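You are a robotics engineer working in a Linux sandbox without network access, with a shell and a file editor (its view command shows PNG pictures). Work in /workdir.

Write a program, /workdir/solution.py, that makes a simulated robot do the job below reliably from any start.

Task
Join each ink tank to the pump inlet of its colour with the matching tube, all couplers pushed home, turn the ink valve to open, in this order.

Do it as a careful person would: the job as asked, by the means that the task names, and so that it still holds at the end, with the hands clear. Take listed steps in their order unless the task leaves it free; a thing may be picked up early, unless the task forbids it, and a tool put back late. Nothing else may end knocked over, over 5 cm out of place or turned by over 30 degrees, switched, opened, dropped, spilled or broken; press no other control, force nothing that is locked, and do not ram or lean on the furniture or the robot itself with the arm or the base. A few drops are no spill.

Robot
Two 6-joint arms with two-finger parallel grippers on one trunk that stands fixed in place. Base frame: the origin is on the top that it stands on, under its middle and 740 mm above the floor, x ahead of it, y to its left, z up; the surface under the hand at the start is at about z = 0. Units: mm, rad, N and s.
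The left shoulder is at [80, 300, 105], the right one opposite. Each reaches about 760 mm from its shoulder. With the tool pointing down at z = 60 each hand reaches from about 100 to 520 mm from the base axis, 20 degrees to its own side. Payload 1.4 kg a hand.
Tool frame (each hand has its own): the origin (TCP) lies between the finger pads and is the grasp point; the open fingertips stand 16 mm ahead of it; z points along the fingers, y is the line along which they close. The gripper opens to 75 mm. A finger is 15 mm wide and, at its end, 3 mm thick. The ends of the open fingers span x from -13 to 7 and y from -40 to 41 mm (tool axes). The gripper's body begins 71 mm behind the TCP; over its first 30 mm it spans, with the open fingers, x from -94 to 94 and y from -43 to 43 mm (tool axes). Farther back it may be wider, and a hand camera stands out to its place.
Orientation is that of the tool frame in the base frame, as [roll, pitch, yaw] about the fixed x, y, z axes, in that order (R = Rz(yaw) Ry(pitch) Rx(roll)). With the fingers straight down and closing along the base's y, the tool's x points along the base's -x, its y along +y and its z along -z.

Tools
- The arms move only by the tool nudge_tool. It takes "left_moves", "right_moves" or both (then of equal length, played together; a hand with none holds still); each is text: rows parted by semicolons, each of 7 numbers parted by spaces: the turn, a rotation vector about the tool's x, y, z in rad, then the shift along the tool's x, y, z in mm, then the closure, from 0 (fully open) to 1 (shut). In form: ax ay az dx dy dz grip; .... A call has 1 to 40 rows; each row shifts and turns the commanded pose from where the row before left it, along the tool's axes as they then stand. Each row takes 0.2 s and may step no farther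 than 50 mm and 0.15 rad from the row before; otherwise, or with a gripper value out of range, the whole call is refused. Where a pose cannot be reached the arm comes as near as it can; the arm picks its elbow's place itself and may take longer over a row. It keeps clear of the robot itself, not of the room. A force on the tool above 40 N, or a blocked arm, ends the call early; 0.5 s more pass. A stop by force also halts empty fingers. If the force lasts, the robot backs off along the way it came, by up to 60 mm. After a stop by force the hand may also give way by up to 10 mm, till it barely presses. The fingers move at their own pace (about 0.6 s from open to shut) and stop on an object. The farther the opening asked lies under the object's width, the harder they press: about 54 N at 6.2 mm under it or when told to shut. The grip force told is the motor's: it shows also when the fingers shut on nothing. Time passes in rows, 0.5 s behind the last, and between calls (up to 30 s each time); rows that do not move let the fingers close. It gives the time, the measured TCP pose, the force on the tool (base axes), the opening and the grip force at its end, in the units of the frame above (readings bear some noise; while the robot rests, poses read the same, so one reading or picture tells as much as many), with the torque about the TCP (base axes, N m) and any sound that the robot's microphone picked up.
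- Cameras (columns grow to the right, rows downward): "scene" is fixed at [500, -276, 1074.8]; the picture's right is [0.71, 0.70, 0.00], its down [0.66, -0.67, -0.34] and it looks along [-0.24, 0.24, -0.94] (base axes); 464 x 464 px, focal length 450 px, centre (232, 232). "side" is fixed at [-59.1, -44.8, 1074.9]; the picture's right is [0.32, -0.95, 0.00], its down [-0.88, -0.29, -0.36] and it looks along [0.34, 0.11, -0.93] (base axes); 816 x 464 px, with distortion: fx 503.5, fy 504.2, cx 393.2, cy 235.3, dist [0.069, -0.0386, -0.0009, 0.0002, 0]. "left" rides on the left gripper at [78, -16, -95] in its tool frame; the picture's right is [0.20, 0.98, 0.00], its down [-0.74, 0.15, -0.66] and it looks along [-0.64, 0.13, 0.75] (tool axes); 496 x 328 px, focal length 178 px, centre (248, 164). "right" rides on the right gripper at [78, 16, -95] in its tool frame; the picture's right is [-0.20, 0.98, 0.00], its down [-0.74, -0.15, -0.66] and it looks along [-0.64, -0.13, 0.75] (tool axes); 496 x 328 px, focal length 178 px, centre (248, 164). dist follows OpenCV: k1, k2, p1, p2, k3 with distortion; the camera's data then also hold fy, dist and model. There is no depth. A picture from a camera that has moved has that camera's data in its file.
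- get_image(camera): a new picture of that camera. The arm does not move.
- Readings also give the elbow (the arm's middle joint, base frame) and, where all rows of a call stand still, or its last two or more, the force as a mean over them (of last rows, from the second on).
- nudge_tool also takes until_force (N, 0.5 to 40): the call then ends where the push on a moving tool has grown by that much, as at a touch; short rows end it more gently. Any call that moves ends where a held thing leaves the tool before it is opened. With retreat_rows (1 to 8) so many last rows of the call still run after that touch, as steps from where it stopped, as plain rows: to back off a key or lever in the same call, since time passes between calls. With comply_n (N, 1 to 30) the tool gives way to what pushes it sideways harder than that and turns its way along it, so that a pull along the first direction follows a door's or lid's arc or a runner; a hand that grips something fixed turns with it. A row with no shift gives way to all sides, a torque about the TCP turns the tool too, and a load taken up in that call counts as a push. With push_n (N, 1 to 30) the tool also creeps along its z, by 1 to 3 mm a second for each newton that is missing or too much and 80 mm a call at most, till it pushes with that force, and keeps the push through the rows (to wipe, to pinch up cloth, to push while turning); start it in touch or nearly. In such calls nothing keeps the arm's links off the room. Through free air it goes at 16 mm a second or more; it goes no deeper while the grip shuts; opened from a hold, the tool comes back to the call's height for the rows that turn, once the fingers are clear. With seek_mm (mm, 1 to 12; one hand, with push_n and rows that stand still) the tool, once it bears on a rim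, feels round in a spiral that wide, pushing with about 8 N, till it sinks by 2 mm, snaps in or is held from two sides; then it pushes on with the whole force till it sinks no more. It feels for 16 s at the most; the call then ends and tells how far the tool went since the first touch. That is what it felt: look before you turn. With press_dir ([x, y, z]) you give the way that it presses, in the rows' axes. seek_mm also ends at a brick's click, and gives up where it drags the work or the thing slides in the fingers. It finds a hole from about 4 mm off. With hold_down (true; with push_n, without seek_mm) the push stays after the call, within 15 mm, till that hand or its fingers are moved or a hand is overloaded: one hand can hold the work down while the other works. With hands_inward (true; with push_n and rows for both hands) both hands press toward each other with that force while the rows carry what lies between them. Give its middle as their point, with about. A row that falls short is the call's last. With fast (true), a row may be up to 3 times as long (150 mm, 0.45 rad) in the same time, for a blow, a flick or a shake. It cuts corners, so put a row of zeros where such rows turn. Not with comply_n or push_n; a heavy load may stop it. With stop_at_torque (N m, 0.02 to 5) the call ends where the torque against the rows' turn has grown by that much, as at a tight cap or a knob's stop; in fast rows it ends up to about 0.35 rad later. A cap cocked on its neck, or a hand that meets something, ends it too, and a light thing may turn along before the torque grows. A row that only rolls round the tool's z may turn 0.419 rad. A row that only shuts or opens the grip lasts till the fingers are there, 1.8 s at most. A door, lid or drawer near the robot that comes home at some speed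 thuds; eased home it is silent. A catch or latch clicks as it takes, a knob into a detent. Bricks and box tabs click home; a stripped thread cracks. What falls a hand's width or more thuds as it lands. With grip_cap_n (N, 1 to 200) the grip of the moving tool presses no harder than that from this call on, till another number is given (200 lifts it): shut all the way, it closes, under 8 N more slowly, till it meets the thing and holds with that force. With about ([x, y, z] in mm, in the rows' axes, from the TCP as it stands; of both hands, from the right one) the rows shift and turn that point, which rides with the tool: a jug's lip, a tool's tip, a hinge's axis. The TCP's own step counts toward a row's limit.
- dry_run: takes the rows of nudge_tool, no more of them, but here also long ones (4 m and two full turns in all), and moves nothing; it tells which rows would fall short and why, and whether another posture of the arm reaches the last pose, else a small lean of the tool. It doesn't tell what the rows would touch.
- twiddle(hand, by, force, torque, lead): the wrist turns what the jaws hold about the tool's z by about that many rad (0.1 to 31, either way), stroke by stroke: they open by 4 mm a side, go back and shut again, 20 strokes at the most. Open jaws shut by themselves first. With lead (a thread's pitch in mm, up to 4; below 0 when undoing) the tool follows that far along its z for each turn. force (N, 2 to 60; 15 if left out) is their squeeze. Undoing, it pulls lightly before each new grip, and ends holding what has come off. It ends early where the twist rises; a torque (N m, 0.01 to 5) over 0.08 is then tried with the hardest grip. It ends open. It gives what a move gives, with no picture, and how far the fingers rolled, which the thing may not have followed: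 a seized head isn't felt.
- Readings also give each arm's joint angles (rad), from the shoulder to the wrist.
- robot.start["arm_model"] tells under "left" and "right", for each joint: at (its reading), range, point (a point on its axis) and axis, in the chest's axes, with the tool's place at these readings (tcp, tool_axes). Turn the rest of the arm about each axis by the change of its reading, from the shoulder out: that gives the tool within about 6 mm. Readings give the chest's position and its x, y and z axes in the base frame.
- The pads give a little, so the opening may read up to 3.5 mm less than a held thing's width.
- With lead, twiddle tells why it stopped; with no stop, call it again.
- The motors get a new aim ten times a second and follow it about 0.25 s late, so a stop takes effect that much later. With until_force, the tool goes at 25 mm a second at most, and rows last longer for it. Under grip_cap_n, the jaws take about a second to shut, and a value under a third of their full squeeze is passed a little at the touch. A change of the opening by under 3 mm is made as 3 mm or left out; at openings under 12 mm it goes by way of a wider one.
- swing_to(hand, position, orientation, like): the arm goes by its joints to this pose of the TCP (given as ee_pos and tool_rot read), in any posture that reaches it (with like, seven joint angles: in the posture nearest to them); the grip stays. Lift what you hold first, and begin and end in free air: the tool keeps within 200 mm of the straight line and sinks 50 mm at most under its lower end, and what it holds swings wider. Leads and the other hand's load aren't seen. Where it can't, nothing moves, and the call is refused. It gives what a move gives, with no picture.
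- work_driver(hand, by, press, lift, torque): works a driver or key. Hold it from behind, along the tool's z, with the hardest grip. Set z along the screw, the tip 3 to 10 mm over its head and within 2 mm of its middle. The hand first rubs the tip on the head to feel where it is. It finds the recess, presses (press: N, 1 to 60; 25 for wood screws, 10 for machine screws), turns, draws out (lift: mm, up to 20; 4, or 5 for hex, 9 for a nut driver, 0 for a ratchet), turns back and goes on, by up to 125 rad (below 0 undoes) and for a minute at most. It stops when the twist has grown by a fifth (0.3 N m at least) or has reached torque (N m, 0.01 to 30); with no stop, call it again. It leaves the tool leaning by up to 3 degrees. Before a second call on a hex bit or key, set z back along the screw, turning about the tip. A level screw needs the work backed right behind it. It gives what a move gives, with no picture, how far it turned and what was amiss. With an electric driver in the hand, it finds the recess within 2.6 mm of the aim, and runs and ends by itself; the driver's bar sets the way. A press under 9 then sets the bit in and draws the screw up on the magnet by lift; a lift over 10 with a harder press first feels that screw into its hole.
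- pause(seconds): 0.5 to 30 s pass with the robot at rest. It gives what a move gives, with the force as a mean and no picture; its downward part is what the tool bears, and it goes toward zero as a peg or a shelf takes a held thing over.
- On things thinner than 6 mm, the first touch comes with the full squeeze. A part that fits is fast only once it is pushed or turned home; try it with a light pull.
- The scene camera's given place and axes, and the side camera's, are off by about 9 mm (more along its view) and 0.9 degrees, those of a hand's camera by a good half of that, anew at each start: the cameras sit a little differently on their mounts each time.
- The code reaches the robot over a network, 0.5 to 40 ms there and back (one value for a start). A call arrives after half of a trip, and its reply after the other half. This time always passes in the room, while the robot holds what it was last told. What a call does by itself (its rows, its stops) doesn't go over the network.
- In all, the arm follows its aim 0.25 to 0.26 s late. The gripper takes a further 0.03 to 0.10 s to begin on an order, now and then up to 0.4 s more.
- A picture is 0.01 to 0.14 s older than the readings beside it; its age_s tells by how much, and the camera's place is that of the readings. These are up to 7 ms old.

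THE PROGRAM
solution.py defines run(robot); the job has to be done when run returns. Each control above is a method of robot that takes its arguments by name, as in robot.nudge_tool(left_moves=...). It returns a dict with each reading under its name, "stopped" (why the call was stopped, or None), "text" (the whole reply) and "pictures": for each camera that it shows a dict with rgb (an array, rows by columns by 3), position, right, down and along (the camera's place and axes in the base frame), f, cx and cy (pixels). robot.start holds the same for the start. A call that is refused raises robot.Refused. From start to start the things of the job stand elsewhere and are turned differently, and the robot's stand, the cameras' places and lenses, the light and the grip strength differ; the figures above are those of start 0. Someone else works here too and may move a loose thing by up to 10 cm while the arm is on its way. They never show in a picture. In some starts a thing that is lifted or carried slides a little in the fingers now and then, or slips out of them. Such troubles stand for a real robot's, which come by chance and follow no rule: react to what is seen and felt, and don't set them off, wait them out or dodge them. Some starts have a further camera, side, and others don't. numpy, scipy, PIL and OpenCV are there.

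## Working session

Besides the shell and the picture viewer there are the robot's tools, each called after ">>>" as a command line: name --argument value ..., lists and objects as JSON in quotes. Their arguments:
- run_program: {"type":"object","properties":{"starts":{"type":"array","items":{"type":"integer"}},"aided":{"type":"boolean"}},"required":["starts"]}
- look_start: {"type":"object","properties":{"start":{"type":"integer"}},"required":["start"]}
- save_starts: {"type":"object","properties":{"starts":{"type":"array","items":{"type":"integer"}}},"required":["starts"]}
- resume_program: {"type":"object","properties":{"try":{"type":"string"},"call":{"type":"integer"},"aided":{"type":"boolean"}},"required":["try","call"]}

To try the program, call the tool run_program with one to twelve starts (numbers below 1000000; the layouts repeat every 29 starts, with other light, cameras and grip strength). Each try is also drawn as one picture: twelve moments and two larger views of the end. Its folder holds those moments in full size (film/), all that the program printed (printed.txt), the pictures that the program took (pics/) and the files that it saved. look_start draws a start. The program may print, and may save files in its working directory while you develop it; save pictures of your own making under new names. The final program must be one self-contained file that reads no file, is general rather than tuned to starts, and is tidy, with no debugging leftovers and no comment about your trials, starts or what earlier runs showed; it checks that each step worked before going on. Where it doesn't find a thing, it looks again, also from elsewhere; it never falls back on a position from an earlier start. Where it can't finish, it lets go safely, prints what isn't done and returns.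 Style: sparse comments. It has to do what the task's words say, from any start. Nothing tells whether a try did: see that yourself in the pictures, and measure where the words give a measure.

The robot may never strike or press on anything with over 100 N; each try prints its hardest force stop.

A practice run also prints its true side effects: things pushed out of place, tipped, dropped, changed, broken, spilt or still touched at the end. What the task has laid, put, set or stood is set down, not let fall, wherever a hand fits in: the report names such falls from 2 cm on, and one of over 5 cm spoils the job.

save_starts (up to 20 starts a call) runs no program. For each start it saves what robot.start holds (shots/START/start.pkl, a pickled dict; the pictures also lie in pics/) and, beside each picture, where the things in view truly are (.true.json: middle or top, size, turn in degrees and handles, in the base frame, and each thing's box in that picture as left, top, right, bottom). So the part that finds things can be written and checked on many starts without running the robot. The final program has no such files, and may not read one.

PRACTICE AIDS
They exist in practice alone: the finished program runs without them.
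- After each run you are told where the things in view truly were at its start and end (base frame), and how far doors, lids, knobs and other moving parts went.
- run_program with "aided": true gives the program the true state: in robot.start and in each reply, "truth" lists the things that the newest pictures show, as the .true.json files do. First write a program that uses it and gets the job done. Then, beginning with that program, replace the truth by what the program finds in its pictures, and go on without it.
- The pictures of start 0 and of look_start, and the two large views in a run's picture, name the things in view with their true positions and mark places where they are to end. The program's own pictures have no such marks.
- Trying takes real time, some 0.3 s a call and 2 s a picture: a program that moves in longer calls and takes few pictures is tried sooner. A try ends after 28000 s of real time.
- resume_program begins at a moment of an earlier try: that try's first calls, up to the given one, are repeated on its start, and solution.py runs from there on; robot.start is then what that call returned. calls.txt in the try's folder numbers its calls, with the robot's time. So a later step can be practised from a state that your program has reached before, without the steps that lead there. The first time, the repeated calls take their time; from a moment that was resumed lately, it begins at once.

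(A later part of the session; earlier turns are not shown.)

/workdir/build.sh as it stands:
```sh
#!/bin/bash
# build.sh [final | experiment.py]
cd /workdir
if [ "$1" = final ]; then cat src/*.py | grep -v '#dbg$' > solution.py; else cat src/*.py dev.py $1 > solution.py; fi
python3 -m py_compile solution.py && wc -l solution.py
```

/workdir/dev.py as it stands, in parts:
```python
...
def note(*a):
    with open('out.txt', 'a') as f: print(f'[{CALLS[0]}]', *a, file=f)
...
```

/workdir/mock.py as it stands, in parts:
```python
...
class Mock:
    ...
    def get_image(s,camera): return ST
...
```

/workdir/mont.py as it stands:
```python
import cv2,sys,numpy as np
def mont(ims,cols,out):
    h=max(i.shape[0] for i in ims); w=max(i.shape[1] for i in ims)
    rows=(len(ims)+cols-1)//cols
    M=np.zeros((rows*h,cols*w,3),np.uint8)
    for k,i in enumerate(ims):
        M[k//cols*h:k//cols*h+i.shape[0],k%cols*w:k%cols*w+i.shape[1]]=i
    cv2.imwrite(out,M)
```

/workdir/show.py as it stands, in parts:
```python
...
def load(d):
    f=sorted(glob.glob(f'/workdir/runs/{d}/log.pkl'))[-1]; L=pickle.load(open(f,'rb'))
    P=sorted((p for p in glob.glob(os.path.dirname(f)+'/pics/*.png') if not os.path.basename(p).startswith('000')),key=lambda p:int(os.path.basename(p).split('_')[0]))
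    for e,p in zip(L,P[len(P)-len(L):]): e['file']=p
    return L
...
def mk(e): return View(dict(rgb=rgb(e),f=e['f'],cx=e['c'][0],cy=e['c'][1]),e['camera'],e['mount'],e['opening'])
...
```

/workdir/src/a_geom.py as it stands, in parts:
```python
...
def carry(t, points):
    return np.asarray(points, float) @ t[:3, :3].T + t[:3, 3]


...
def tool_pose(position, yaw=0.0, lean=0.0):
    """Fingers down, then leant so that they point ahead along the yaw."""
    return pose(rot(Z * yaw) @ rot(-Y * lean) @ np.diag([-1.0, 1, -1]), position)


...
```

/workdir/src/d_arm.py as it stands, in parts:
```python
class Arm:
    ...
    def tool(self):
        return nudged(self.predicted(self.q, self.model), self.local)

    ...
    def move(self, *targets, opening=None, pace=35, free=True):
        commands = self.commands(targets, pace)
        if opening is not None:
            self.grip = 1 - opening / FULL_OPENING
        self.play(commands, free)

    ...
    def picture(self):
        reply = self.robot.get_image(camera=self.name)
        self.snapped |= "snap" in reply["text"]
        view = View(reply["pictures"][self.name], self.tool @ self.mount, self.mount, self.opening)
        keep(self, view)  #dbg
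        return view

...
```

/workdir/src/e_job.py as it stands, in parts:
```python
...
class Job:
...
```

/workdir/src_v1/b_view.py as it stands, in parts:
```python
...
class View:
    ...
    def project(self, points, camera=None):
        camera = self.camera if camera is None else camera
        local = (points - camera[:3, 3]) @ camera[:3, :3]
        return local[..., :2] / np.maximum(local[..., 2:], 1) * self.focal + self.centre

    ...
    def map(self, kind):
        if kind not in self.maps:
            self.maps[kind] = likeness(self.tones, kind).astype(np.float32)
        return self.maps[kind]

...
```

```bash
cd /workdir && free -m; nproc; sed -n 88,146p runs/024_start0/out.txt; for s in 0 7 12; do ls runs/024_start$s/pics/*.png | wc -l; done
```

```text
               total        used        free      shared  buff/cache   available
Mem:            3984         335        3674          13         195        3649
Swap:              0           0           0
2
[146]     push 0 [14.5  0.8 -0.6] [-0.9 -0.4 -1.9  0.  -0.2 -0. ] SNAP
[165]  option black [-105.8  -17.3    7.2] yaw -23 pit -0.5 q 5.51 to 240.0 clutter 0.00 0.11 cost 75
[165]  option black [-125.4  -77.9    7.8] yaw -22 pit -0.2 q 4.90 to 100.0 clutter 0.00 0.18 cost 154
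[165]  option cyan [-167.5  124.3    7.6] yaw 11 pit -0.2 q 1.12 to 300.0 clutter 1.00 0.01 cost 127
[165]  option cyan [-151.6   66.1    7.6] yaw 18 pit -0.9 q 1.62 to 60.0 clutter 0.08 0.91 cost 151
[165]  option magenta [-66.3 323.6   7.8] yaw -8 pit -0.1 q 4.45 to 180.0 clutter 0.10 0.07 cost 177
[165]  option magenta [-75.3 260.8   7.7] yaw -9 pit -0.1 q 4.37 to 20.0 clutter 0.01 0.10 cost 99
[165]  option white [-50.2 104.1   7.5] yaw -1 pit -0.3 q 6.59 to -60.0 clutter 0.00 0.00 cost 114
[165]  option white [-54.4  39.5   7.5] yaw -1 pit -0.1 q 5.80 to -180.0 clutter 0.00 0.00 cost 36
[167] STEP left white [-54.4  39.5   7.5] yaw -1 pit -0.1 q 5.80 to -180.0 (0.15, 0) white [-140.   -40.     7.5] yaw 0 pit 0.0 q 0.00
[169]    refit white [-52.6  39.9   5.2] yaw -1 pit -0.3 q 1.00
[169]   pre 45 white [-54.3  39.6   7.5] yaw -1 pit -0.1 q 6.80 0.51 [ 0.1 -2.4  0. ]
[171]    refit white [-53.5  39.6   6.7] yaw -1 pit -1.3 q 1.00
[171]   pre 20 white [-54.3  39.5   7.6] yaw -1 pit -0.1 q 7.80 0.46 [ 1.8 -0.8  1.5]
[172]   at [-3.  -2.1 10.3 -0.2 -0.5 -0.2] [-2.5, -0.9, 8.5]
[173]   closed 0.0 [-3.1  3.4 10.1  0.6 -0.   0.5]
[175] TROUBLE the left hand does not hold the coupler
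[182]  option white [-50.2 104.2   7.5] yaw -2 pit 0.0 q 1.93 to -60.0 clutter 0.09 0.00 cost 149
[182]  option white [-54.5  40.1   7.5] yaw -0 pit -0.1 q 3.10 to -180.0 clutter 0.08 0.04 cost 74
[183] STEP right white [-54.5  40.1   7.5] yaw -0 pit -0.1 q 3.10 to -180.0 (0.735, 0) None
[185]    refit white [-51.6  39.9   6.3] yaw -0 pit -0.4 q 0.93
[185]   pre 45 white [-54.3  40.2   7.7] yaw -0 pit -0.1 q 4.03 0.07 [0.  0.4 1.1]
[187]    refit white [-51.3  39.9   7. ] yaw -1 pit -1.7 q 0.75
[187]   pre 20 white [-54.4  40.3   8. ] yaw -0 pit -0.0 q 4.78 0.00 [0.  0.7 0.3]
[188]   at [ 0.2 -0.4  0.4  0.3 -0.3 -0.1] [-0.6, -0.8, 0.9]
[189]   closed 13.2 [ 0.1 -0.5  0.2  0.1 -0.2  0.2]
[192]   held white [-4.5  0.  15.8] yaw -180 pit 42.3 q 0.00 -> white [-6.4 -0.1 16.4] yaw -180 pit 35.8 q 0.82 13.2
[196] TROUBLE the hand would touch a tank
[202]  option white [-94.2  63.7   7.5] yaw 8 pit 0.1 q 3.12 to -60.0 clutter 0.00 0.09 cost 201
[202]  option white [-55.2  37.7   7.6] yaw 26 pit -0.1 q 2.67 to -180.0 clutter 0.11 0.00 cost 116
[203] STEP right white [-55.2  37.7   7.6] yaw 26 pit -0.1 q 2.67 to -180.0 (0.15, 0) white [-110.   100.     7.5] yaw 0 pit 0.0 q 0.00
[205]    refit white [-53.7  38.5   5.2] yaw 25 pit -2.0 q 1.00
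[205]   pre 45 white [-55.4  38.    7.6] yaw 25 pit -0.2 q 3.67 0.49 [ 1.4  0.8 -4.1]
[207]    refit white [-53.9  38.4   6.1] yaw 24 pit -1.9 q 0.96
[207]   pre 20 white [-55.3  38.    7.7] yaw 25 pit -0.3 q 4.63 0.46 [ 0.8 -0.6 -0.9]
[208]   at [-2.9 -0.5 13.3  0.3 -0.4 -0.1] [-3.8, -2.3, 3.4]
[209]   closed 0.0 [-0.2  0.8 10.4  0.9 -0.6 -0.2]
[211] TROUBLE the right hand does not hold the coupler
[218]  option white [-95.6  63.7   7.6] yaw 8 pit -0.1 q 3.76 to -60.0 clutter 0.00 0.02 cost 223
[218]  option white [-55.6  37.8   7.5] yaw 26 pit -0.2 q 4.03 to -180.0 clutter 0.00 0.00 cost 139
[220] STEP left white [-55.6  37.8   7.5] yaw 26 pit -0.2 q 4.03 to -180.0 (0.45, 0) white [-80.  -20.    7.5] yaw -34 pit 0.0 q 0.00
[222]    refit white [-54.4  38.6   6.9] yaw 25 pit -4.0 q 0.93
[222]   pre 45 white [-55.3  38.    7.8] yaw 25 pit -1.3 q 4.96 0.39 [ 0.1 -1.5  1.4]
[224]    refit white [-54.6  38.3   7.4] yaw 25 pit -3.6 q 0.91
[224]   pre 20 white [-55.3  37.9   7.8] yaw 24 pit -1.6 q 5.86 0.22 [ 0.  -1.6  0.7]
[225]   at [ 0.  -0.9  0.2 -0.1 -0.5  0. ] [0.4, -0.7, 0.3]
[226]   closed 13.4 [-0.3 -1.  -0.4 -0.2 -0.4  0. ]
[237]  option white [-91.2  64.8   7.5] yaw 25 pit -0.1 q 3.24 to -60.0 clutter 0.00 0.03 cost 225
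[237]  option white [-72.8 -15.8   7.5] yaw 11 pit 0.1 q 2.33 to -180.0 clutter 0.00 0.29 cost 168
[238] STEP left white [-72.8 -15.8   7.5] yaw 11 pit 0.1 q 2.33 to -180.0 (0.15, 0) white [-110.     0.     7.5] yaw 0 pit 0.0 q 0.00
[240]    refit white [-70.7 -15.1   4.8] yaw 11 pit -0.3 q 1.00
[240]   pre 45 white [-72.7 -15.9   7.5] yaw 11 pit 0.1 q 3.33 0.50 [ 0.9 -1.3  1.2]
[242]    refit white [-71.8 -16.    6.7] yaw 11 pit -1.2 q 1.00
[242]   pre 20 white [-72.5 -16.2   7.5] yaw 11 pit 0.0 q 4.33 0.45 [-0.1 -1.4  2.3]
[243]   at [-0.6 -1.8  5.2 -0.8 -0.5 -0.5] [-1.1, -0.2, 2.1]
[244]   closed 0.0 [ 0.4 -7.5  8.8 -2.5 -0.6 -0.4]
[246] TROUBLE the left hand does not hold the coupler
[252]  option white [-90.2  65.1   7.4] yaw 25 pit 0.1 q 3.08 to -60.0 clutter 0.00 0.05 cost 256
[252]  option white [-71.  -18.7   7.6] yaw 12 pit 0.0 q 3.48 to -180.0 clutter 0.01 0.39 cost 209
129
168
209
```

```bash
cd /workdir && sed -n 1,130p runs/024_start7/out.txt | cut -c1-170; cat show.py mock.py mkres.py
```

```text
[25]  option black [-103.8  -39.7    7.3] yaw 14 pit -0.2 q 9.48 to 240.0 clutter 0.00 0.00 cost 59
[25]  option black [ -98.6 -121.6    7.5] yaw 3 pit -0.2 q 8.28 to 100.0 clutter 0.00 0.00 cost 127
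[25]  option cyan [-164.4  133.     7.5] yaw -4 pit -0.2 q 2.47 to 300.0 clutter 1.00 0.00 cost 95
[25]  option cyan [-168.7   69.3    7.5] yaw -4 pit -0.1 q 3.40 to 60.0 clutter 0.89 0.01 cost 78
[25]  option magenta [-50.1 401.6   7.4] yaw 4 pit 0.2 q 2.53 to 180.0 clutter 0.88 0.59 cost 277
[25]  option magenta [-46.1 337.7   7.5] yaw 3 pit 0.2 q 3.71 to 20.0 clutter 0.45 0.49 cost 174
[25]  option yellow [ -50.5 -177.7    7.4] yaw -9 pit 0.3 q 6.24 to -20.0 clutter 0.00 0.22 cost 53
[25]  option yellow [ -69.8 -233.2    7.4] yaw -10 pit -0.0 q 5.09 to -300.0 clutter 0.00 0.03 cost 31
[25]  option white [-37.7  80.7   7.5] yaw -16 pit -0.3 q 9.99 to -60.0 clutter 0.00 0.54 cost 194
[25]  option white [-55.4  19.1   7.4] yaw -16 pit -0.5 q 9.29 to -180.0 clutter 0.00 0.07 cost 64
[25]  option green [-168.1 -264.5    7.5] yaw 33 pit 0.0 q 3.63 to -100.0 clutter 0.28 0.00 cost 86
[25]  option green [-133.2 -318.     7.4] yaw 33 pit -0.1 q 2.98 to -240.0 clutter 0.10 0.00 cost 158
[26] STEP right yellow [ -69.8 -233.2    7.4] yaw -10 pit -0.0 q 5.09 to -300.0 (0.735, 0) None
[29]    refit yellow [ -69.  -233.8    6.7] yaw -11 pit -0.8 q 0.95
[29]   pre 45 yellow [ -69.9 -233.5    7.3] yaw -11 pit -0.1 q 6.04 0.33 [-0.4  1.3  1.4]
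[31]    refit yellow [ -68.8 -233.7    6.6] yaw -11 pit 0.2 q 0.98
[31]   pre 20 yellow [ -69.8 -233.4    7. ] yaw -11 pit -0.0 q 7.02 0.07 [ 0.   1.  -0.1]
[32]   at [-0.4  0.6 -0.6 -0.2  0.   0.2] [-0.5, 0.3, 0.0]
[33]   closed 13.2 [-0.4  0.2 -0.9 -0.2  0.   0.1]
[36]   held yellow [-5.8 -0.  15.3] yaw -180 pit 42.1 q 0.00 -> yellow [-5.9  0.1 16.2] yaw -180 pit 41.4 q 0.95 13.2
[40]    touch [0. 0.] [ 1.6 -2.3] [ 1.1 -1.4  1.6]
[41]     push 5 [3.4 0.  3.4] [-6.5  0.  -0.4  0.1 -0.  -0. ] 
[42]     push 11 [4.9 1.2 4.3] [-12.6  -0.3   4.2  -0.    0.1  -0. ] 
[43]     seen [ 2.8 -0.4  3.1]
[44]     push 16 [5.2 1.5 2.9] [-16.5  -0.3   3.6  -0.   -0.    0. ] 
[45]     push 20 [11.2  2.4  0.9] [-13.2  -1.3   0.8   0.    0.1   0. ] 
[46]     push 23 [16.4  2.5  0.9] [-17.7  -0.8   5.9  -0.    0.1   0. ] SNAP
[47]     push 12 [15.7  2.2  0.3] [-18.5  -1.2  -1.2   0.2  -1.9   0.4] SNAP
[48]     push 0 [13.5  0.7 -1.2] [-0.2  0.1 -4.1 -0.1 -0.4  0.1] SNAP
[56]  option yellow [ -60.6 -180.9    7.5] yaw 24 pit 0.1 q 2.40 to -20.0 clutter 0.13 0.03 cost -69
[57] STEP right yellow [ -60.6 -180.9    7.5] yaw 24 pit 0.1 q 2.40 to -20.0 (0.63, 0) None
[59]    refit yellow [ -58.8 -180.5    6.5] yaw 23 pit -0.2 q 1.00
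[59]   pre 45 yellow [ -60.5 -180.9    7.6] yaw 23 pit -0.0 q 3.40 0.46 [ 0.9 -0.3  2.3]
[61]    refit yellow [ -59.1 -180.6    7. ] yaw 23 pit -0.6 q 1.00
[61]   pre 20 yellow [ -60.5 -181.     7.7] yaw 23 pit 0.0 q 4.40 0.29 [1.6 0.1 1.2]
[62]   at [-0.4  0.3  1.2  0.1 -0.2 -0.1] [0.2, -0.4, 0.5]
[63]   closed 13.2 [-0.6  0.8  1.1  0.2 -0.1 -0.1]
[66]   held yellow [-2.1 -0.  13.5] yaw 180 pit 36.3 q 0.00 -> yellow [-3.6  0.2 15.2] yaw 180 pit 35.2 q 0.85 13.2
[70]    touch [0. 0.] [0.4 1.7] [ 1.6  1.1 -0.4]
[71]     push 5 [ 4.7 -0.   0. ] [-3.3  0.3  0.6 -0.   0.1 -0. ] 
[72]     push 11 [ 9.  -0.8  0.4] [-9.3 -1.5 -1.6  0.1 -0.   0.1] 
[73]     seen [ 6.5  0.4 -0.4]
[74]     push 16 [11.3 -1.7  0.1] [-15.7   0.2   3.1  -0.   -0.   -0. ] 
[75]     push 20 [16.3 -2.6  0. ] [-19.7  -0.9   5.2   0.    0.    0. ] SNAP
[76]     push 12 [15.3 -1.2  0. ] [-14.2   0.3   1.6   0.    0.    0. ] SNAP
[77]     push 0 [12.5  0.3 -0.6] [ 0.3  0.6 -0.5 -0.   0.   0. ] SNAP
[96]  option black [-104.3  -40.1    7.3] yaw 14 pit 0.9 q 5.21 to 240.0 clutter 0.00 0.01 cost 60
[96]  option black [ -98.8 -121.7    7.4] yaw 3 pit -0.1 q 3.63 to 100.0 clutter 0.02 0.31 cost 159
[96]  option cyan [-163.4  132.8    7.7] yaw -3 pit 1.0 q 1.83 to 300.0 clutter 1.00 0.00 cost 95
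[96]  option cyan [-168.    69.     7.5] yaw -2 pit -0.6 q 1.37 to 60.0 clutter 0.92 0.04 cost 84
[96]  option magenta [-50.4 400.1   7.6] yaw 4 pit -0.1 q 1.76 to 180.0 clutter 0.75 0.34 cost 245
[96]  option magenta [-46.1 337.2   7.7] yaw 4 pit 0.1 q 2.78 to 20.0 clutter 0.12 0.38 cost 144
[96]  option white [-37.8  80.7   7.5] yaw -16 pit 0.0 q 4.97 to -60.0 clutter 0.06 0.20 cost 139
[96]  option white [-55.5  19.1   7.5] yaw -16 pit -0.2 q 5.99 to -180.0 clutter 0.00 0.00 cost 33
[96]  option green [-167.4 -264.     7.8] yaw 33 pit -0.1 q 3.05 to -100.0 clutter 0.08 0.00 cost 35
[96]  option green [-133.2 -317.6    7.9] yaw 33 pit 0.2 q 4.40 to -240.0 clutter 0.00 0.00 cost 113
[97] STEP right green [-167.4 -264.     7.8] yaw 33 pit -0.1 q 3.05 to -100.0 (0.735, 0) None
[100]    refit green [-165.9 -263.6    7.3] yaw 33 pit -1.1 q 0.91
[100]   pre 45 green [-167.1 -264.2    8. ] yaw 33 pit -0.1 q 3.96 0.35 [ 0.7  0.3 -1.3]
[102]    refit green [-164.9 -263.1    7.3] yaw 33 pit -0.4 q 0.93
[102]   pre 20 green [-167.1 -264.2    8.1] yaw 33 pit -0.1 q 4.90 0.02 [ 1.2  0.7 -2. ]
[103]   at [ 0.6 -0.1  0.6  0.4 -0.6 -0.1] [0.2, -0.3, 0.4]
[104]   closed 13.2 [ 0.6  0.6 -0.4  0.5 -0.2 -0.2]
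[107]   held green [-4.3 -0.  14.9] yaw 180 pit 42.6 q 0.00 -> green [-6.5  0.  18.6] yaw 180 pit 42.4 q 0.89 13.2
[111]    touch [0. 0.] [-0.8 -0.6] [ 0.9 -1.4  0.1]
[112]     push 5 [ 4.  -0.4  0.6] [-3.2  0.7 -2.3 -0.  -0.  -0. ] 
[113]     push 11 [ 9.2 -0.7  1.2] [-9.9  0.4 -1.  -0.  -0.   0. ] 
[114]     seen [ 7.2  0.3 -0. ]
[115]     push 16 [11.2 -1.3  0.9] [-15.8  -0.2   3.3   0.   -0.   -0. ] 
[116]     push 20 [15.7 -1.6  0.9] [-18.5  -0.2   4.4   0.    0.    0. ] SNAP
[117]     push 12 [15.2 -1.1  0.7] [-13.2  -0.6   0.6  -0.   -0.1   0.1] SNAP
[118]     push 0 [13.   0.3 -0.2] [ 0.   0.4  0.4 -0.  -0.  -0. ] SNAP
[126]  option green [-133.8 -287.6    7.7] yaw -69 pit -0.0 q 3.37 to -240.0 clutter 0.04 0.06 cost -72
[127] STEP right green [-133.8 -287.6    7.7] yaw -69 pit -0.0 q 3.37 to -240.0 (0.735, 0) None
[129]    refit green [-135.4 -288.     4.9] yaw -69 pit 0.3 q 0.89
[129]   pre 45 green [-135.5 -287.1    5.6] yaw -69 pit 0.2 q 4.26 0.47 [ 2.9  2.  -0.5]
[131]    refit green [-135.3 -287.7    5.7] yaw -69 pit 0.2 q 0.89
[131]   pre 20 green [-135.3 -287.3    5.9] yaw -69 pit 0.0 q 5.16 0.11 [ 2.7  1.1 -0.2]
[132]   at [ 0.8 -0.2  0.7 -0.2 -0.4 -0.3] [0.3, 0.3, 0.7]
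[133]   closed 13.4 [-0.3 -0.8 -0.7 -0.1 -0.1 -0.3]
[136]   held green [-4.8  0.  14.8] yaw 180 pit 42.2 q 0.00 -> green [-6.2  0.1 16.5] yaw -180 pit 41.5 q 0.73 13.4
[140]    touch [0. 0.] [0.4 0.3] [ 1.9 -0.2 -0.7]
[141]     push 5 [4.5 0.1 1.4] [-2.2 -0.6 -2.   0.   0.   0. ] 
[142]     push 11 [8.8 0.2 2.1] [-6.8 -0.1 -2.6 -0.   0.1  0. ] 
[143]     seen [7.2 0.7 0.5]
[144]     push 16 [10.9  0.2  1.6] [-15.7   0.    2.4  -0.   -0.   -0. ] 
[145]     push 20 [15.3  0.7  1.8] [-16.2  -0.6   3.1  -0.    0.   -0. ] SNAP
[146]     push 12 [15.   1.6  1.5] [-16.9  -2.1  -1.6   0.2  -1.7   0.4] SNAP
[147]     push 0 [12.7  1.6  0.1] [-3.8 -1.  -3.   0.  -1.1  0.2] SNAP
[166]  option black [-104.6  -39.9    7.5] yaw 14 pit 0.2 q 4.96 to 240.0 clutter 0.00 0.00 cost 60
[166]  option black [ -98.7 -121.4    7.5] yaw 2 pit 0.0 q 0.97 to 100.0 clutter 0.07 0.59 cost 191
[166]  option cyan [-163.3  132.7    7.6] yaw -6 pit 0.6 q 1.53 to 300.0 clutter 1.00 0.00 cost 95
[166]  option cyan [-168.1   69.3    7.5] yaw -2 pit -0.5 q 1.33 to 60.0 clutter 0.93 0.00 cost 80
[166]  option magenta [-50.2 400.3   7.6] yaw 4 pit -0.1 q 1.76 to 180.0 clutter 0.77 0.29 cost 241
[166]  option magenta [-46.1 337.3   7.6] yaw 3 pit 0.2 q 2.51 to 20.0 clutter 0.14 0.24 cost 132
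[166]  option white [-37.8  80.6   7.5] yaw -16 pit -0.2 q 4.91 to -60.0 clutter 0.06 0.20 cost 138
[166]  option white [-55.5  19.1   7.5] yaw -16 pit 0.1 q 6.16 to -180.0 clutter 0.00 0.00 cost 33
[167] STEP left black [-104.6  -39.9    7.5] yaw 14 pit 0.2 q 4.96 to 240.0 (0.735, 0) None
[169]    refit black [-102.5  -39.3    6.6] yaw 13 pit 0.2 q 0.88
[169]   pre 45 black [-104.4  -40.1    7.7] yaw 14 pit 0.1 q 5.83 0.47 [-0.3  2.4 -0.5]
[171]    refit black [-102.4  -39.4    7.1] yaw 14 pit -0.2 q 0.79
[171]   pre 20 black [-104.5  -40.1    7.8] yaw 14 pit 0.1 q 6.62 0.13 [-0.1  3.9 -2.4]
[172]   at [-0.6  0.9  1.5  0.1  0.2  0.1] [-0.3, -0.1, 0.4]
[173]   closed 13.2 [-0.2  1.   1.7  0.3  0.   0.1]
[176]   held black [-3.6 -0.  16.9] yaw -180 pit 42.0 q 0.00 -> black [-5.   0.  19.7] yaw -180 pit 42.3 q 0.81 13.2
[180]    touch [0. 0.] [0.6 0.2] [1.8 0.4 1.4]
[181]     push 5 [3.  0.9 1.1] [-3.   0.  -1.6  0.   0.  -0. ] 
[182]     push 11 [6.6 1.2 2. ] [-8.1  0.3 -2.8 -0.  -0.  -0. ] 
[183]     seen [ 4.3 -0.2  0.7]
[184]     push 16 [10.2  1.7  1.9] [-12.4  -0.3   2.5  -0.    0.1   0. ] 
[185]     push 20 [15.   1.9  2.1] [-17.4   0.5   2.8  -0.   -0.   -0.1] SNAP
[186]     push 12 [14.5  1.5  1.8] [-12.4  -0.4  -0.4   0.   -0.2  -0. ] SNAP
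[187]     push 0 [12.   0.  -0.1] [-0.1 -0.2 -2.1  0.  -0.1 -0. ] SNAP
[196]  option black [-164.8   11.6    7.7] yaw -78 pit -0.1 q 2.51 to 100.0 clutter 0.03 0.03 cost -75
[216]  option black [-165.1   12.4    7.9] yaw -77 pit -0.1 q 2.02 to 100.0 clutter 0.00 0.07 cost -73
[216]  option cyan [-164.1  133.     7.6] yaw -3 pit 0.0 q 2.08 to 300.0 clutter 1.00 0.00 cost 94
[216]  option cyan [-161.9   82.3    7.5] yaw -0 pit 0.0 q 0.80 to 60.0 clutter 0.51 0.00 cost 55
[216]  option magenta [-50.5 400.1   7.6] yaw 4 pit 0.0 q 1.74 to 180.0 clutter 0.75 0.31 cost 253
[216]  option magenta [-46.1 337.1   7.7] yaw 3 pit 0.1 q 2.54 to 20.0 clutter 0.07 0.23 cost 137
[216]  option white [-37.8  80.6   7.5] yaw -17 pit -0.2 q 4.41 to -60.0 clutter 0.07 0.20 cost 114
[216]  option white [-55.5  19.1   7.5] yaw -16 pit 0.0 q 6.21 to -180.0 clutter 0.00 0.00 cost 8
[217] STEP left black [-165.1   12.4    7.9] yaw -77 pit -0.1 q 2.02 to 100.0 (0.45, 0) black [-80.  140.    7.5] yaw 0 pit 0.0 q 0.00
[219]    refit black [-163.1    8.6    5.9] yaw -76 pit -3.2 q 0.95
[219]   pre 45 black [-164.4   11.8    9. ] yaw -77 pit -0.1 q 2.96 0.50 [1.  0.7 3.8]
[221]    refit black [-162.7    7.7    6. ] yaw -77 pit -3.6 q 0.95
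[221]   pre 20 black [-164.4   12.     9.2] yaw -77 pit -0.1 q 3.91 0.46 [1.  0.3 2.9]
[222]   at [ 0.5 -0.1  2.  -0.2 -0.2  0.1] [0.1, -1.0, 1.4]
[223]   closed 13.2 [ 0.7 -0.3  1.8 -0.3 -0.2  0.2]
[234]  option black [-70.6 127.4   7.5] yaw -35 pit 0.1 q 2.51 to 100.0 clutter 0.00 0.00 cost -80
[235] STEP left black [-70.6 127.4   7.5] yaw -35 pit 0.1 q 2.51 to 100.0 (0.735, 0) None
import sys,pickle,glob,os
exec(''.join(open(f).read() for f in sorted(glob.glob('/workdir/src/*.py'))))
from mont import mont
np.set_printoptions(precision=1,suppress=True,linewidth=200)
def note(*a): pass
def mark(*a): pass
def keep(*a): pass
def cs(c): return f'{c.colour} {c.centre} yaw {np.degrees(c.yaw):.0f} pit {np.degrees(np.arcsin(c.axis[2])):.1f} q {c.quality:.2f}'
def load(d):
    f=sorted(glob.glob(f'/workdir/runs/{d}/log.pkl'))[-1]; L=pickle.load(open(f,'rb'))
    P=sorted((p for p in glob.glob(os.path.dirname(f)+'/pics/*.png') if not os.path.basename(p).startswith('000')),key=lambda p:int(os.path.basename(p).split('_')[0]))
    for e,p in zip(L,P[len(P)-len(L):]): e['file']=p
    return L
def rgb(e): return e['rgb'] if 'rgb' in e else cv2.imread(e['file'])[...,::-1]
def mk(e): return View(dict(rgb=rgb(e),f=e['f'],cx=e['c'][0],cy=e['c'][1]),e['camera'],e['mount'],e['opening'])
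def draw(e,crop=None,z=2,marks=True):
    v=mk(e); im=cv2.resize(rgb(e)[...,::-1],None,fx=z,fy=z,interpolation=cv2.INTER_CUBIC)
    def dot(uv,c):
        for p in uv:
            if abs(p).max()<2000: cv2.circle(im,tuple(int(round(x)) for x in (p+.5)*z-.5),1 if z>1 else 0,c,-1)
    if marks:
        dot(v.project(FACE_POINTS[::2]),(0,255,255))
        for m in e.get('marks',[]):
            k=Coupler(*m); dot(v.project(k.centre+k.outline(v,BODY,30)[0]),(0,255,0)); dot(v.project(k.at(np.array([NOSE_END,TAIL_END]))),(0,0,255))
    if crop: im=im[crop[1]*z:crop[3]*z,crop[0]*z:crop[2]*z].copy()
    cv2.putText(im,f"{e.get('n')} {e.get('tracked')}",(3,14),0,.5,(0,0,255),1)
    return im
if __name__=='__main__':
    L=load(sys.argv[1]); idx=eval(sys.argv[2]); crop=eval(sys.argv[3]) if len(sys.argv)>3 else None; z=int(sys.argv[4]) if len(sys.argv)>4 else 1
    ims=[draw(e,crop,z,len(sys.argv)<6) for e in L if e['n'] in idx]
    mont(ims,max(1,min(len(ims),1500//ims[0].shape[1])),'/workdir/v/a.png')
from show import *
import time
ST=pickle.load(open(sorted(glob.glob('shots/*/start.pkl'))[0],'rb'))
class Mock:
    start=ST
    def __init__(s): s.job=None; s.reply=dict(ST); s.reply.update(stopped=None,text='')
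    def dry_run(s,**k): return dict(text='ok')
    def nudge_tool(s,**k):
        (key,rows),=k.items(); n=key.split('_')[0]; a=[a for a in s.job.arms if a.name==n][0]
        T=a.chain.forward(a.command); q=a.q
        for r in rows.split(';'):
            v=np.array(r.split(),float); T=T@pose(rot(v[:3]),v[3:6]); q=a.chain.inverse(T,q,-1)
        j=np.zeros(7); j[a.chain.used]=q
        s.reply.update({n+'_ee_pos':T[:3,3],n+'_tool_rot':Rotation.from_matrix(T[:3,:3]).as_euler('xyz'),n+'_joint angles':j,n+'_opening':max(13.4,75*(1-v[6])),n+'_wrist_force':[0,0,0]})
        return s.reply
    def get_image(s,camera): return ST
def job_from(L,views):
    r=Mock(); j=Job(r); r.job=j
    for a in j.arms: a.model=[e for e in L if e['arm']==a.name][-1]['model'].copy(); a.sightings=[]
    j.panel.colours='cyan black magenta black cyan magenta yellow white green white green yellow'.split()
    j.views=[mk(e) for e in views]; j.panel.plugged|=views[-1].get('plugged',set())
    return j
"""mkres.py RUN N exp.py : builds solution.py that restores the state at picture call N, then runs exp(job, held)"""
from show import *
import base64,subprocess
L=load(sys.argv[1]); N=int(sys.argv[2]); ST=pickle.load(open(sorted(glob.glob('shots/*/start.pkl'))[0],'rb'))
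import json
start={k:v for k,v in ST.items() if k not in('pictures','truth')}
start['pictures']={n:{k:v for k,v in ST['pictures'][n].items() if k!='rgb'} for n in SIDES}
def plain(o):
    if isinstance(o,dict): return {k:plain(v) for k,v in o.items()}
    if isinstance(o,(list,tuple,set)): return [plain(v) for v in o]
    if isinstance(o,(np.ndarray,np.generic)): return o.tolist()
    return o
S=dict(start=start,arms={},N=N)
P=[e for e in L if e['n']<=N]
for n in SIDES:
    E=[e for e in P if e['arm']==n]; e=E[-1]; T=[x for x in E if x['tracked'] and not(x['opening']<20 and x['camera'][0,3]>-160)]
    S['arms'][n]=dict(model=e['model'],local=e['local'],mount=e['mount'],command=e['command'] if e is P[-1] else None,s=[(x['q'],x['camera']) for x in T[:8]+T[8:][-12:]])
S['plugged']=P[-1]['plugged']; S['arm']=P[-1]['arm']
M=[x for x in P if x['marks']]
if M: m=M[-1]; h=Coupler(*m['marks'][0]).moved(inv(m['camera']@inv(m['mount']))); S['held']=(h.colour,h.centre,h.axis)
code=f'''
import json
STATE=json.loads({json.dumps(plain(S))!r})
def experiment(robot):
    reply=robot.start; robot.start=STATE['start']; job=Job(robot); CALLS[0]=STATE['N']
    job.panel.colours='cyan black magenta black cyan magenta yellow white green white green yellow'.split(); job.panel.plugged|=set(STATE['plugged'])
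    for a in job.arms:
        s=STATE['arms'][a.name]; a.model,a.local,a.mount=(np.array(s[k]) for k in('model','local','mount'))
        a.sightings=[(np.array(q),np.array(c),np.diag(1/MODEL_SPREAD/1.3)) for q,c in s['s']]
    reply=robot.pause(seconds=0.5)
    for a in job.arms:
        s=STATE['arms'][a.name]; a.read(reply); a.command=a.q.copy() if s['command'] is None else np.array(s['command']); a.parked=a.name!=STATE['arm']
        a.grip=1.0 if a.opening<16 else 1-a.opening/75
    h=STATE.get('held'); held=h and Coupler(h[0],h[1],np.array(h[2]))
    exp(job,[a for a in job.arms if a.name==STATE['arm']][0],held)
'''
open('res.py','w').write(code+open(sys.argv[3]).read()); subprocess.run(['./build.sh','res.py'])
```

```bash
cd /workdir && ls runs/024_start0/pics | grep png | sed -n 45,75p | tr '\n' ' '; grep -n get_image runs/024_start0/calls.txt | sed -n 43,75p | tr '\n' ';'; sed -n 168,176p runs/024_start0/calls.txt | cut -c1-400
```

```text
147_right.png 151_right.png 153_right.png 159_right.png 161_right.png 166_right.png 175_right.png 178_right.png 180_right.png 182_right.png 185_left.png 188_left.png 190_left.png 192_left.png 196_left.png 199_left.png 207_right.png 209_right.png 211_right.png 214_right.png 216_right.png 222_right.png 229_right.png 231_right.png 233_right.png 236_right.png 238_right.png 246_left.png 248_left.png 250_left.png 255_left.png 130:130 163.9 s get_image;135:135 172.2 s get_image;137:137 175.2 s get_image;142:142 180.6 s get_image;150:150 190.7 s get_image;152:152 193.1 s get_image;154:154 195.5 s get_image;156:156 197.8 s get_image;159:159 201.8 s get_image;161:161 204.1 s get_image;163:163 206.4 s get_image;165:165 208.5 s get_image;169:169 213.7 s get_image;171:171 214.8 s get_image;178:178 227.4 s get_image;180:180 229.6 s get_image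;182:182 231.7 s get_image;185:185 235.6 s get_image;187:187 237.0 s get_image;192:192 244.2 s get_image;198:198 255.2 s get_image;200:200 257.4 s get_image;202:202 259.6 s get_image;205:205 263.7 s get_image;207:207 264.9 s get_image;214:214 277.2 s get_image;216:216 279.3 s get_image;218:218 281.5 s get_image;222:222 285.8 s get_image;224:224 286.9 s get_image;233:233 302.4 s get_image;235:235 304.7 s get_image;237:237 306.8 s get_image;168 213.7 s nudge_tool
169 213.7 s get_image
170 214.8 s nudge_tool
171 214.8 s get_image
172 216.2 s nudge_tool
173 217.1 s nudge_tool
174 218.5 s nudge_tool
175 220.3 s nudge_tool
176 224.2 s nudge_tool
```

```bash
cd /workdir && python3 - <<'E'
import cv2,glob,os
from mont import mont
P=sorted((p for p in glob.glob('runs/024_start0/pics/*.png') if not os.path.basename(p).startswith('000')),key=lambda p:int(os.path.basename(p).split('_')[0]))
N=[int(l.split()[0]) for l in open('runs/024_start0/calls.txt') if 'get_image' in l]
D=dict(zip(N,P))
ims=[]
for n in (171,187,192,207,224,242):
    im=cv2.imread(D[n]); cv2.putText(im,str(n),(3,14),0,.5,(0,0,255),1); ims.append(im)
mont(ims,3,'v/a.png')
E
```

```text
(no output)
```

View /workdir/v/a.png

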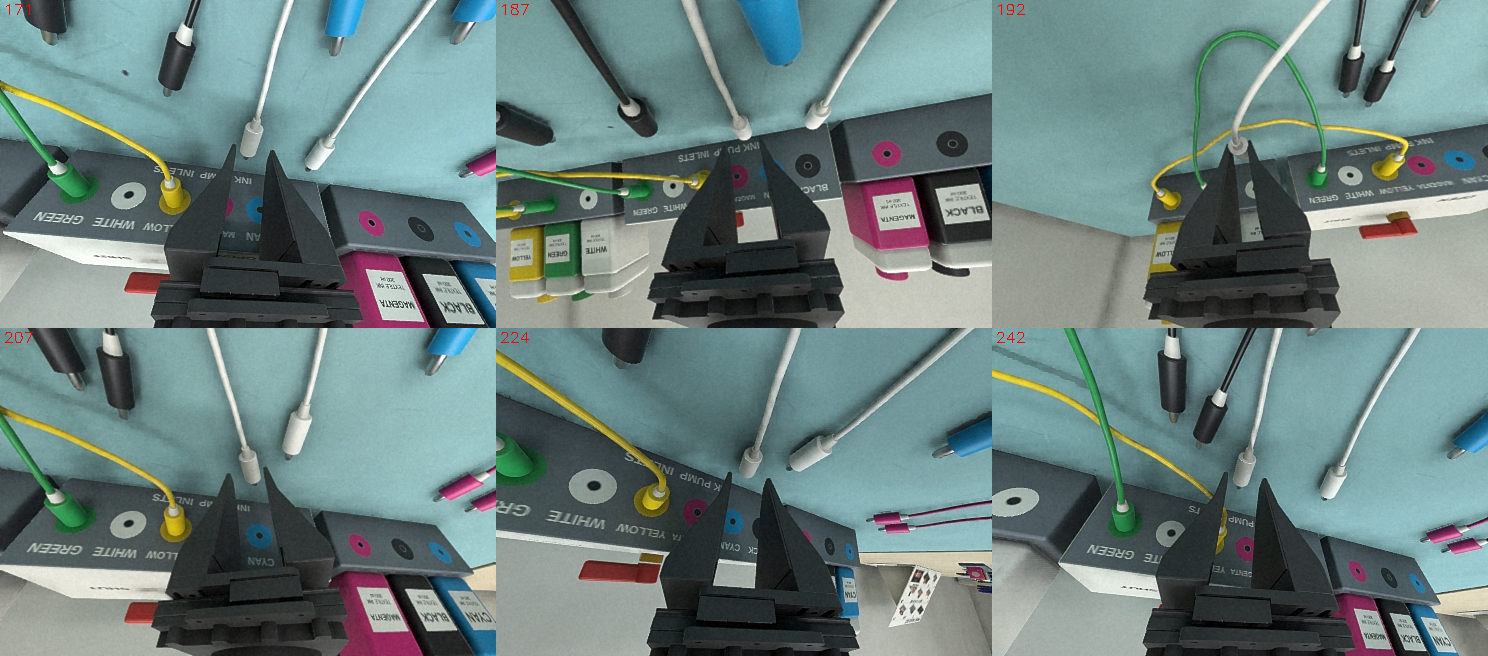

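```bash
cd /workdir && cat > x4.py <<'E'
def experiment(robot):
    import resource
    for k in ('CPU','AS','DATA','RSS','FSIZE'): note(k, resource.getrlimit(getattr(resource,'RLIMIT_'+k)))
    job = Job(robot); L, R = job.arms
    L.move(tool_pose((-135, 100, 150), 0, 0), opening=26)
    R.move(tool_pose((-135, -160, 200), 0.7, 0.5), opening=75)
    R.move(tool_pose((-135, -110, 200), 1.4, 0.8), opening=75)
    R.picture(); note(L.tool.round(3).tolist())
    robot.get_image(camera='scene')
    L.move(tool_pose((-135, 100, 150), -1.3, 0), opening=26)
    R.picture(); note(L.tool.round(3).tolist())
    L.move(tool_pose((-135, 100, 150), 0.5, 0), opening=13)
    R.picture(); note(L.tool.round(3).tolist())
E
./build.sh x4.py
```

```text
1588 solution.py
```

>>> run_program --starts '[0]'

```text
start 0: the program ran to its end; ended at 13 s after 9 calls; force stops 0; side effects: none; picture: runs/025_start0/film.png
truly, at the start (base frame, mm): magenta ink tube middle [266.0, 296.0, 3.0]; magenta coupler middle [370.0, 314.0, 8.0], turned -98.0 degrees; magenta coupler middle [361.0, 251.0, 8.0], turned -98.0 degrees; cyan ink tube middle [180.0, 56.0, 4.0]; cyan coupler middle [267.0, 115.0, 7.0], turned -72.0 degrees; cyan coupler middle [284.0, 57.0, 8.0], turned -75.0 degrees; white ink tube middle [283.0, 65.0, 3.0]; white coupler middle [386.0, 94.0, 8.0], turned -91.0 degrees; white coupler middle [382.0, 30.0, 8.0], turned -91.0 degrees; black ink tube middle [226.0, -20.0, 3.0]; black coupler middle [330.0, -27.0, 8.0], turned -113.0 degrees; black coupler middle [310.0, -88.0, 8.0], turned -112.0 degrees; yellow ink tube middle [249.0, -174.0, 3.0]; yellow coupler middle [355.0, -185.0, 8.0], turned -113.0 degrees; yellow coupler middle [329.0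, -244.0, 8.0], turned -113.0 degrees; green ink tube middle [297.0, -389.0, 3.0]
truly, at the end (base frame, mm): magenta ink tube middle [266.0, 296.0, 3.0]; magenta coupler middle [370.0, 314.0, 8.0], turned -98.0 degrees; magenta coupler middle [361.0, 251.0, 8.0], turned -98.0 degrees; cyan ink tube middle [180.0, 56.0, 4.0]; cyan coupler middle [267.0, 115.0, 7.0], turned -72.0 degrees; cyan coupler middle [284.0, 57.0, 8.0], turned -75.0 degrees; white ink tube middle [283.0, 65.0, 3.0]; white coupler middle [386.0, 94.0, 8.0], turned -91.0 degrees; white coupler middle [382.0, 30.0, 8.0], turned -91.0 degrees; black ink tube middle [226.0, -20.0, 3.0]; black coupler middle [330.0, -27.0, 8.0], turned -113.0 degrees; black coupler middle [310.0, -88.0, 8.0], turned -112.0 degrees; yellow ink tube middle [249.0, -174.0, 3.0]; yellow coupler middle [355.0, -185.0, 8.0], turned -113.0 degrees; yellow coupler middle [329.0, -244.0, 8.0], turned -113.0 degrees; green ink tube middle [297.0, -389.0, 3.0]
```

```bash
cd /workdir && cat runs/025_start0/out.txt; python3 - <<'E'
from show import *
import json
L=load('025_start0'); T=[np.array(json.loads(l.split('] ',1)[1])) for l in open('runs/025_start0/out.txt') if '[[' in l]
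P=sorted(p for p in glob.glob('runs/025_start0/pics/*right.png') if '000' not in p)
ims=[]
for e,t,p in zip(L,T,P):
    e['file']=p; v=mk(e); z=3
    im=cv2.resize(cv2.imread(p),None,fx=z,fy=z,interpolation=cv2.INTER_CUBIC)
    im=(255*(im/255.)**0.7).astype(np.uint8)
    for x in range(-100,101,20):
        for zz in range(-180,21,20):
            uv=(v.project(carry(t,[x,0,zz]))+.5)*z
            cv2.circle(im,tuple(map(int,uv)),2,(0,0,255) if x==0 or zz==0 else (0,255,255),-1)
    ims.append(im[:800,400:1100])
mont(ims,3,'v/a.png')
E
```

```text
[0] CPU (-1, -1)
[0] AS (-1, -1)
[0] DATA (-1, -1)
[0] RSS (-1, -1)
[0] FSIZE (-1, -1)
[4] [[-1.0, 0.002, -0.002, -135.8], [0.002, 1.0, -0.002, 100.4], [0.002, -0.002, -1.0, 151.3], [0.0, 0.0, 0.0, 1.0]]
[7] [[-0.269, 0.963, 0.0, -134.001], [0.963, 0.269, 0.005, 100.4], [0.005, 0.002, -1.0, 148.501], [0.0, 0.0, 0.0, 1.0]]
[9] [[-0.877, -0.48, 0.0, -134.7], [-0.48, 0.877, -0.001, 99.2], [-0.0, -0.001, -1.0, 149.1], [0.0, 0.0, 0.0, 1.0]]
[9] END 17 cpu 1
```

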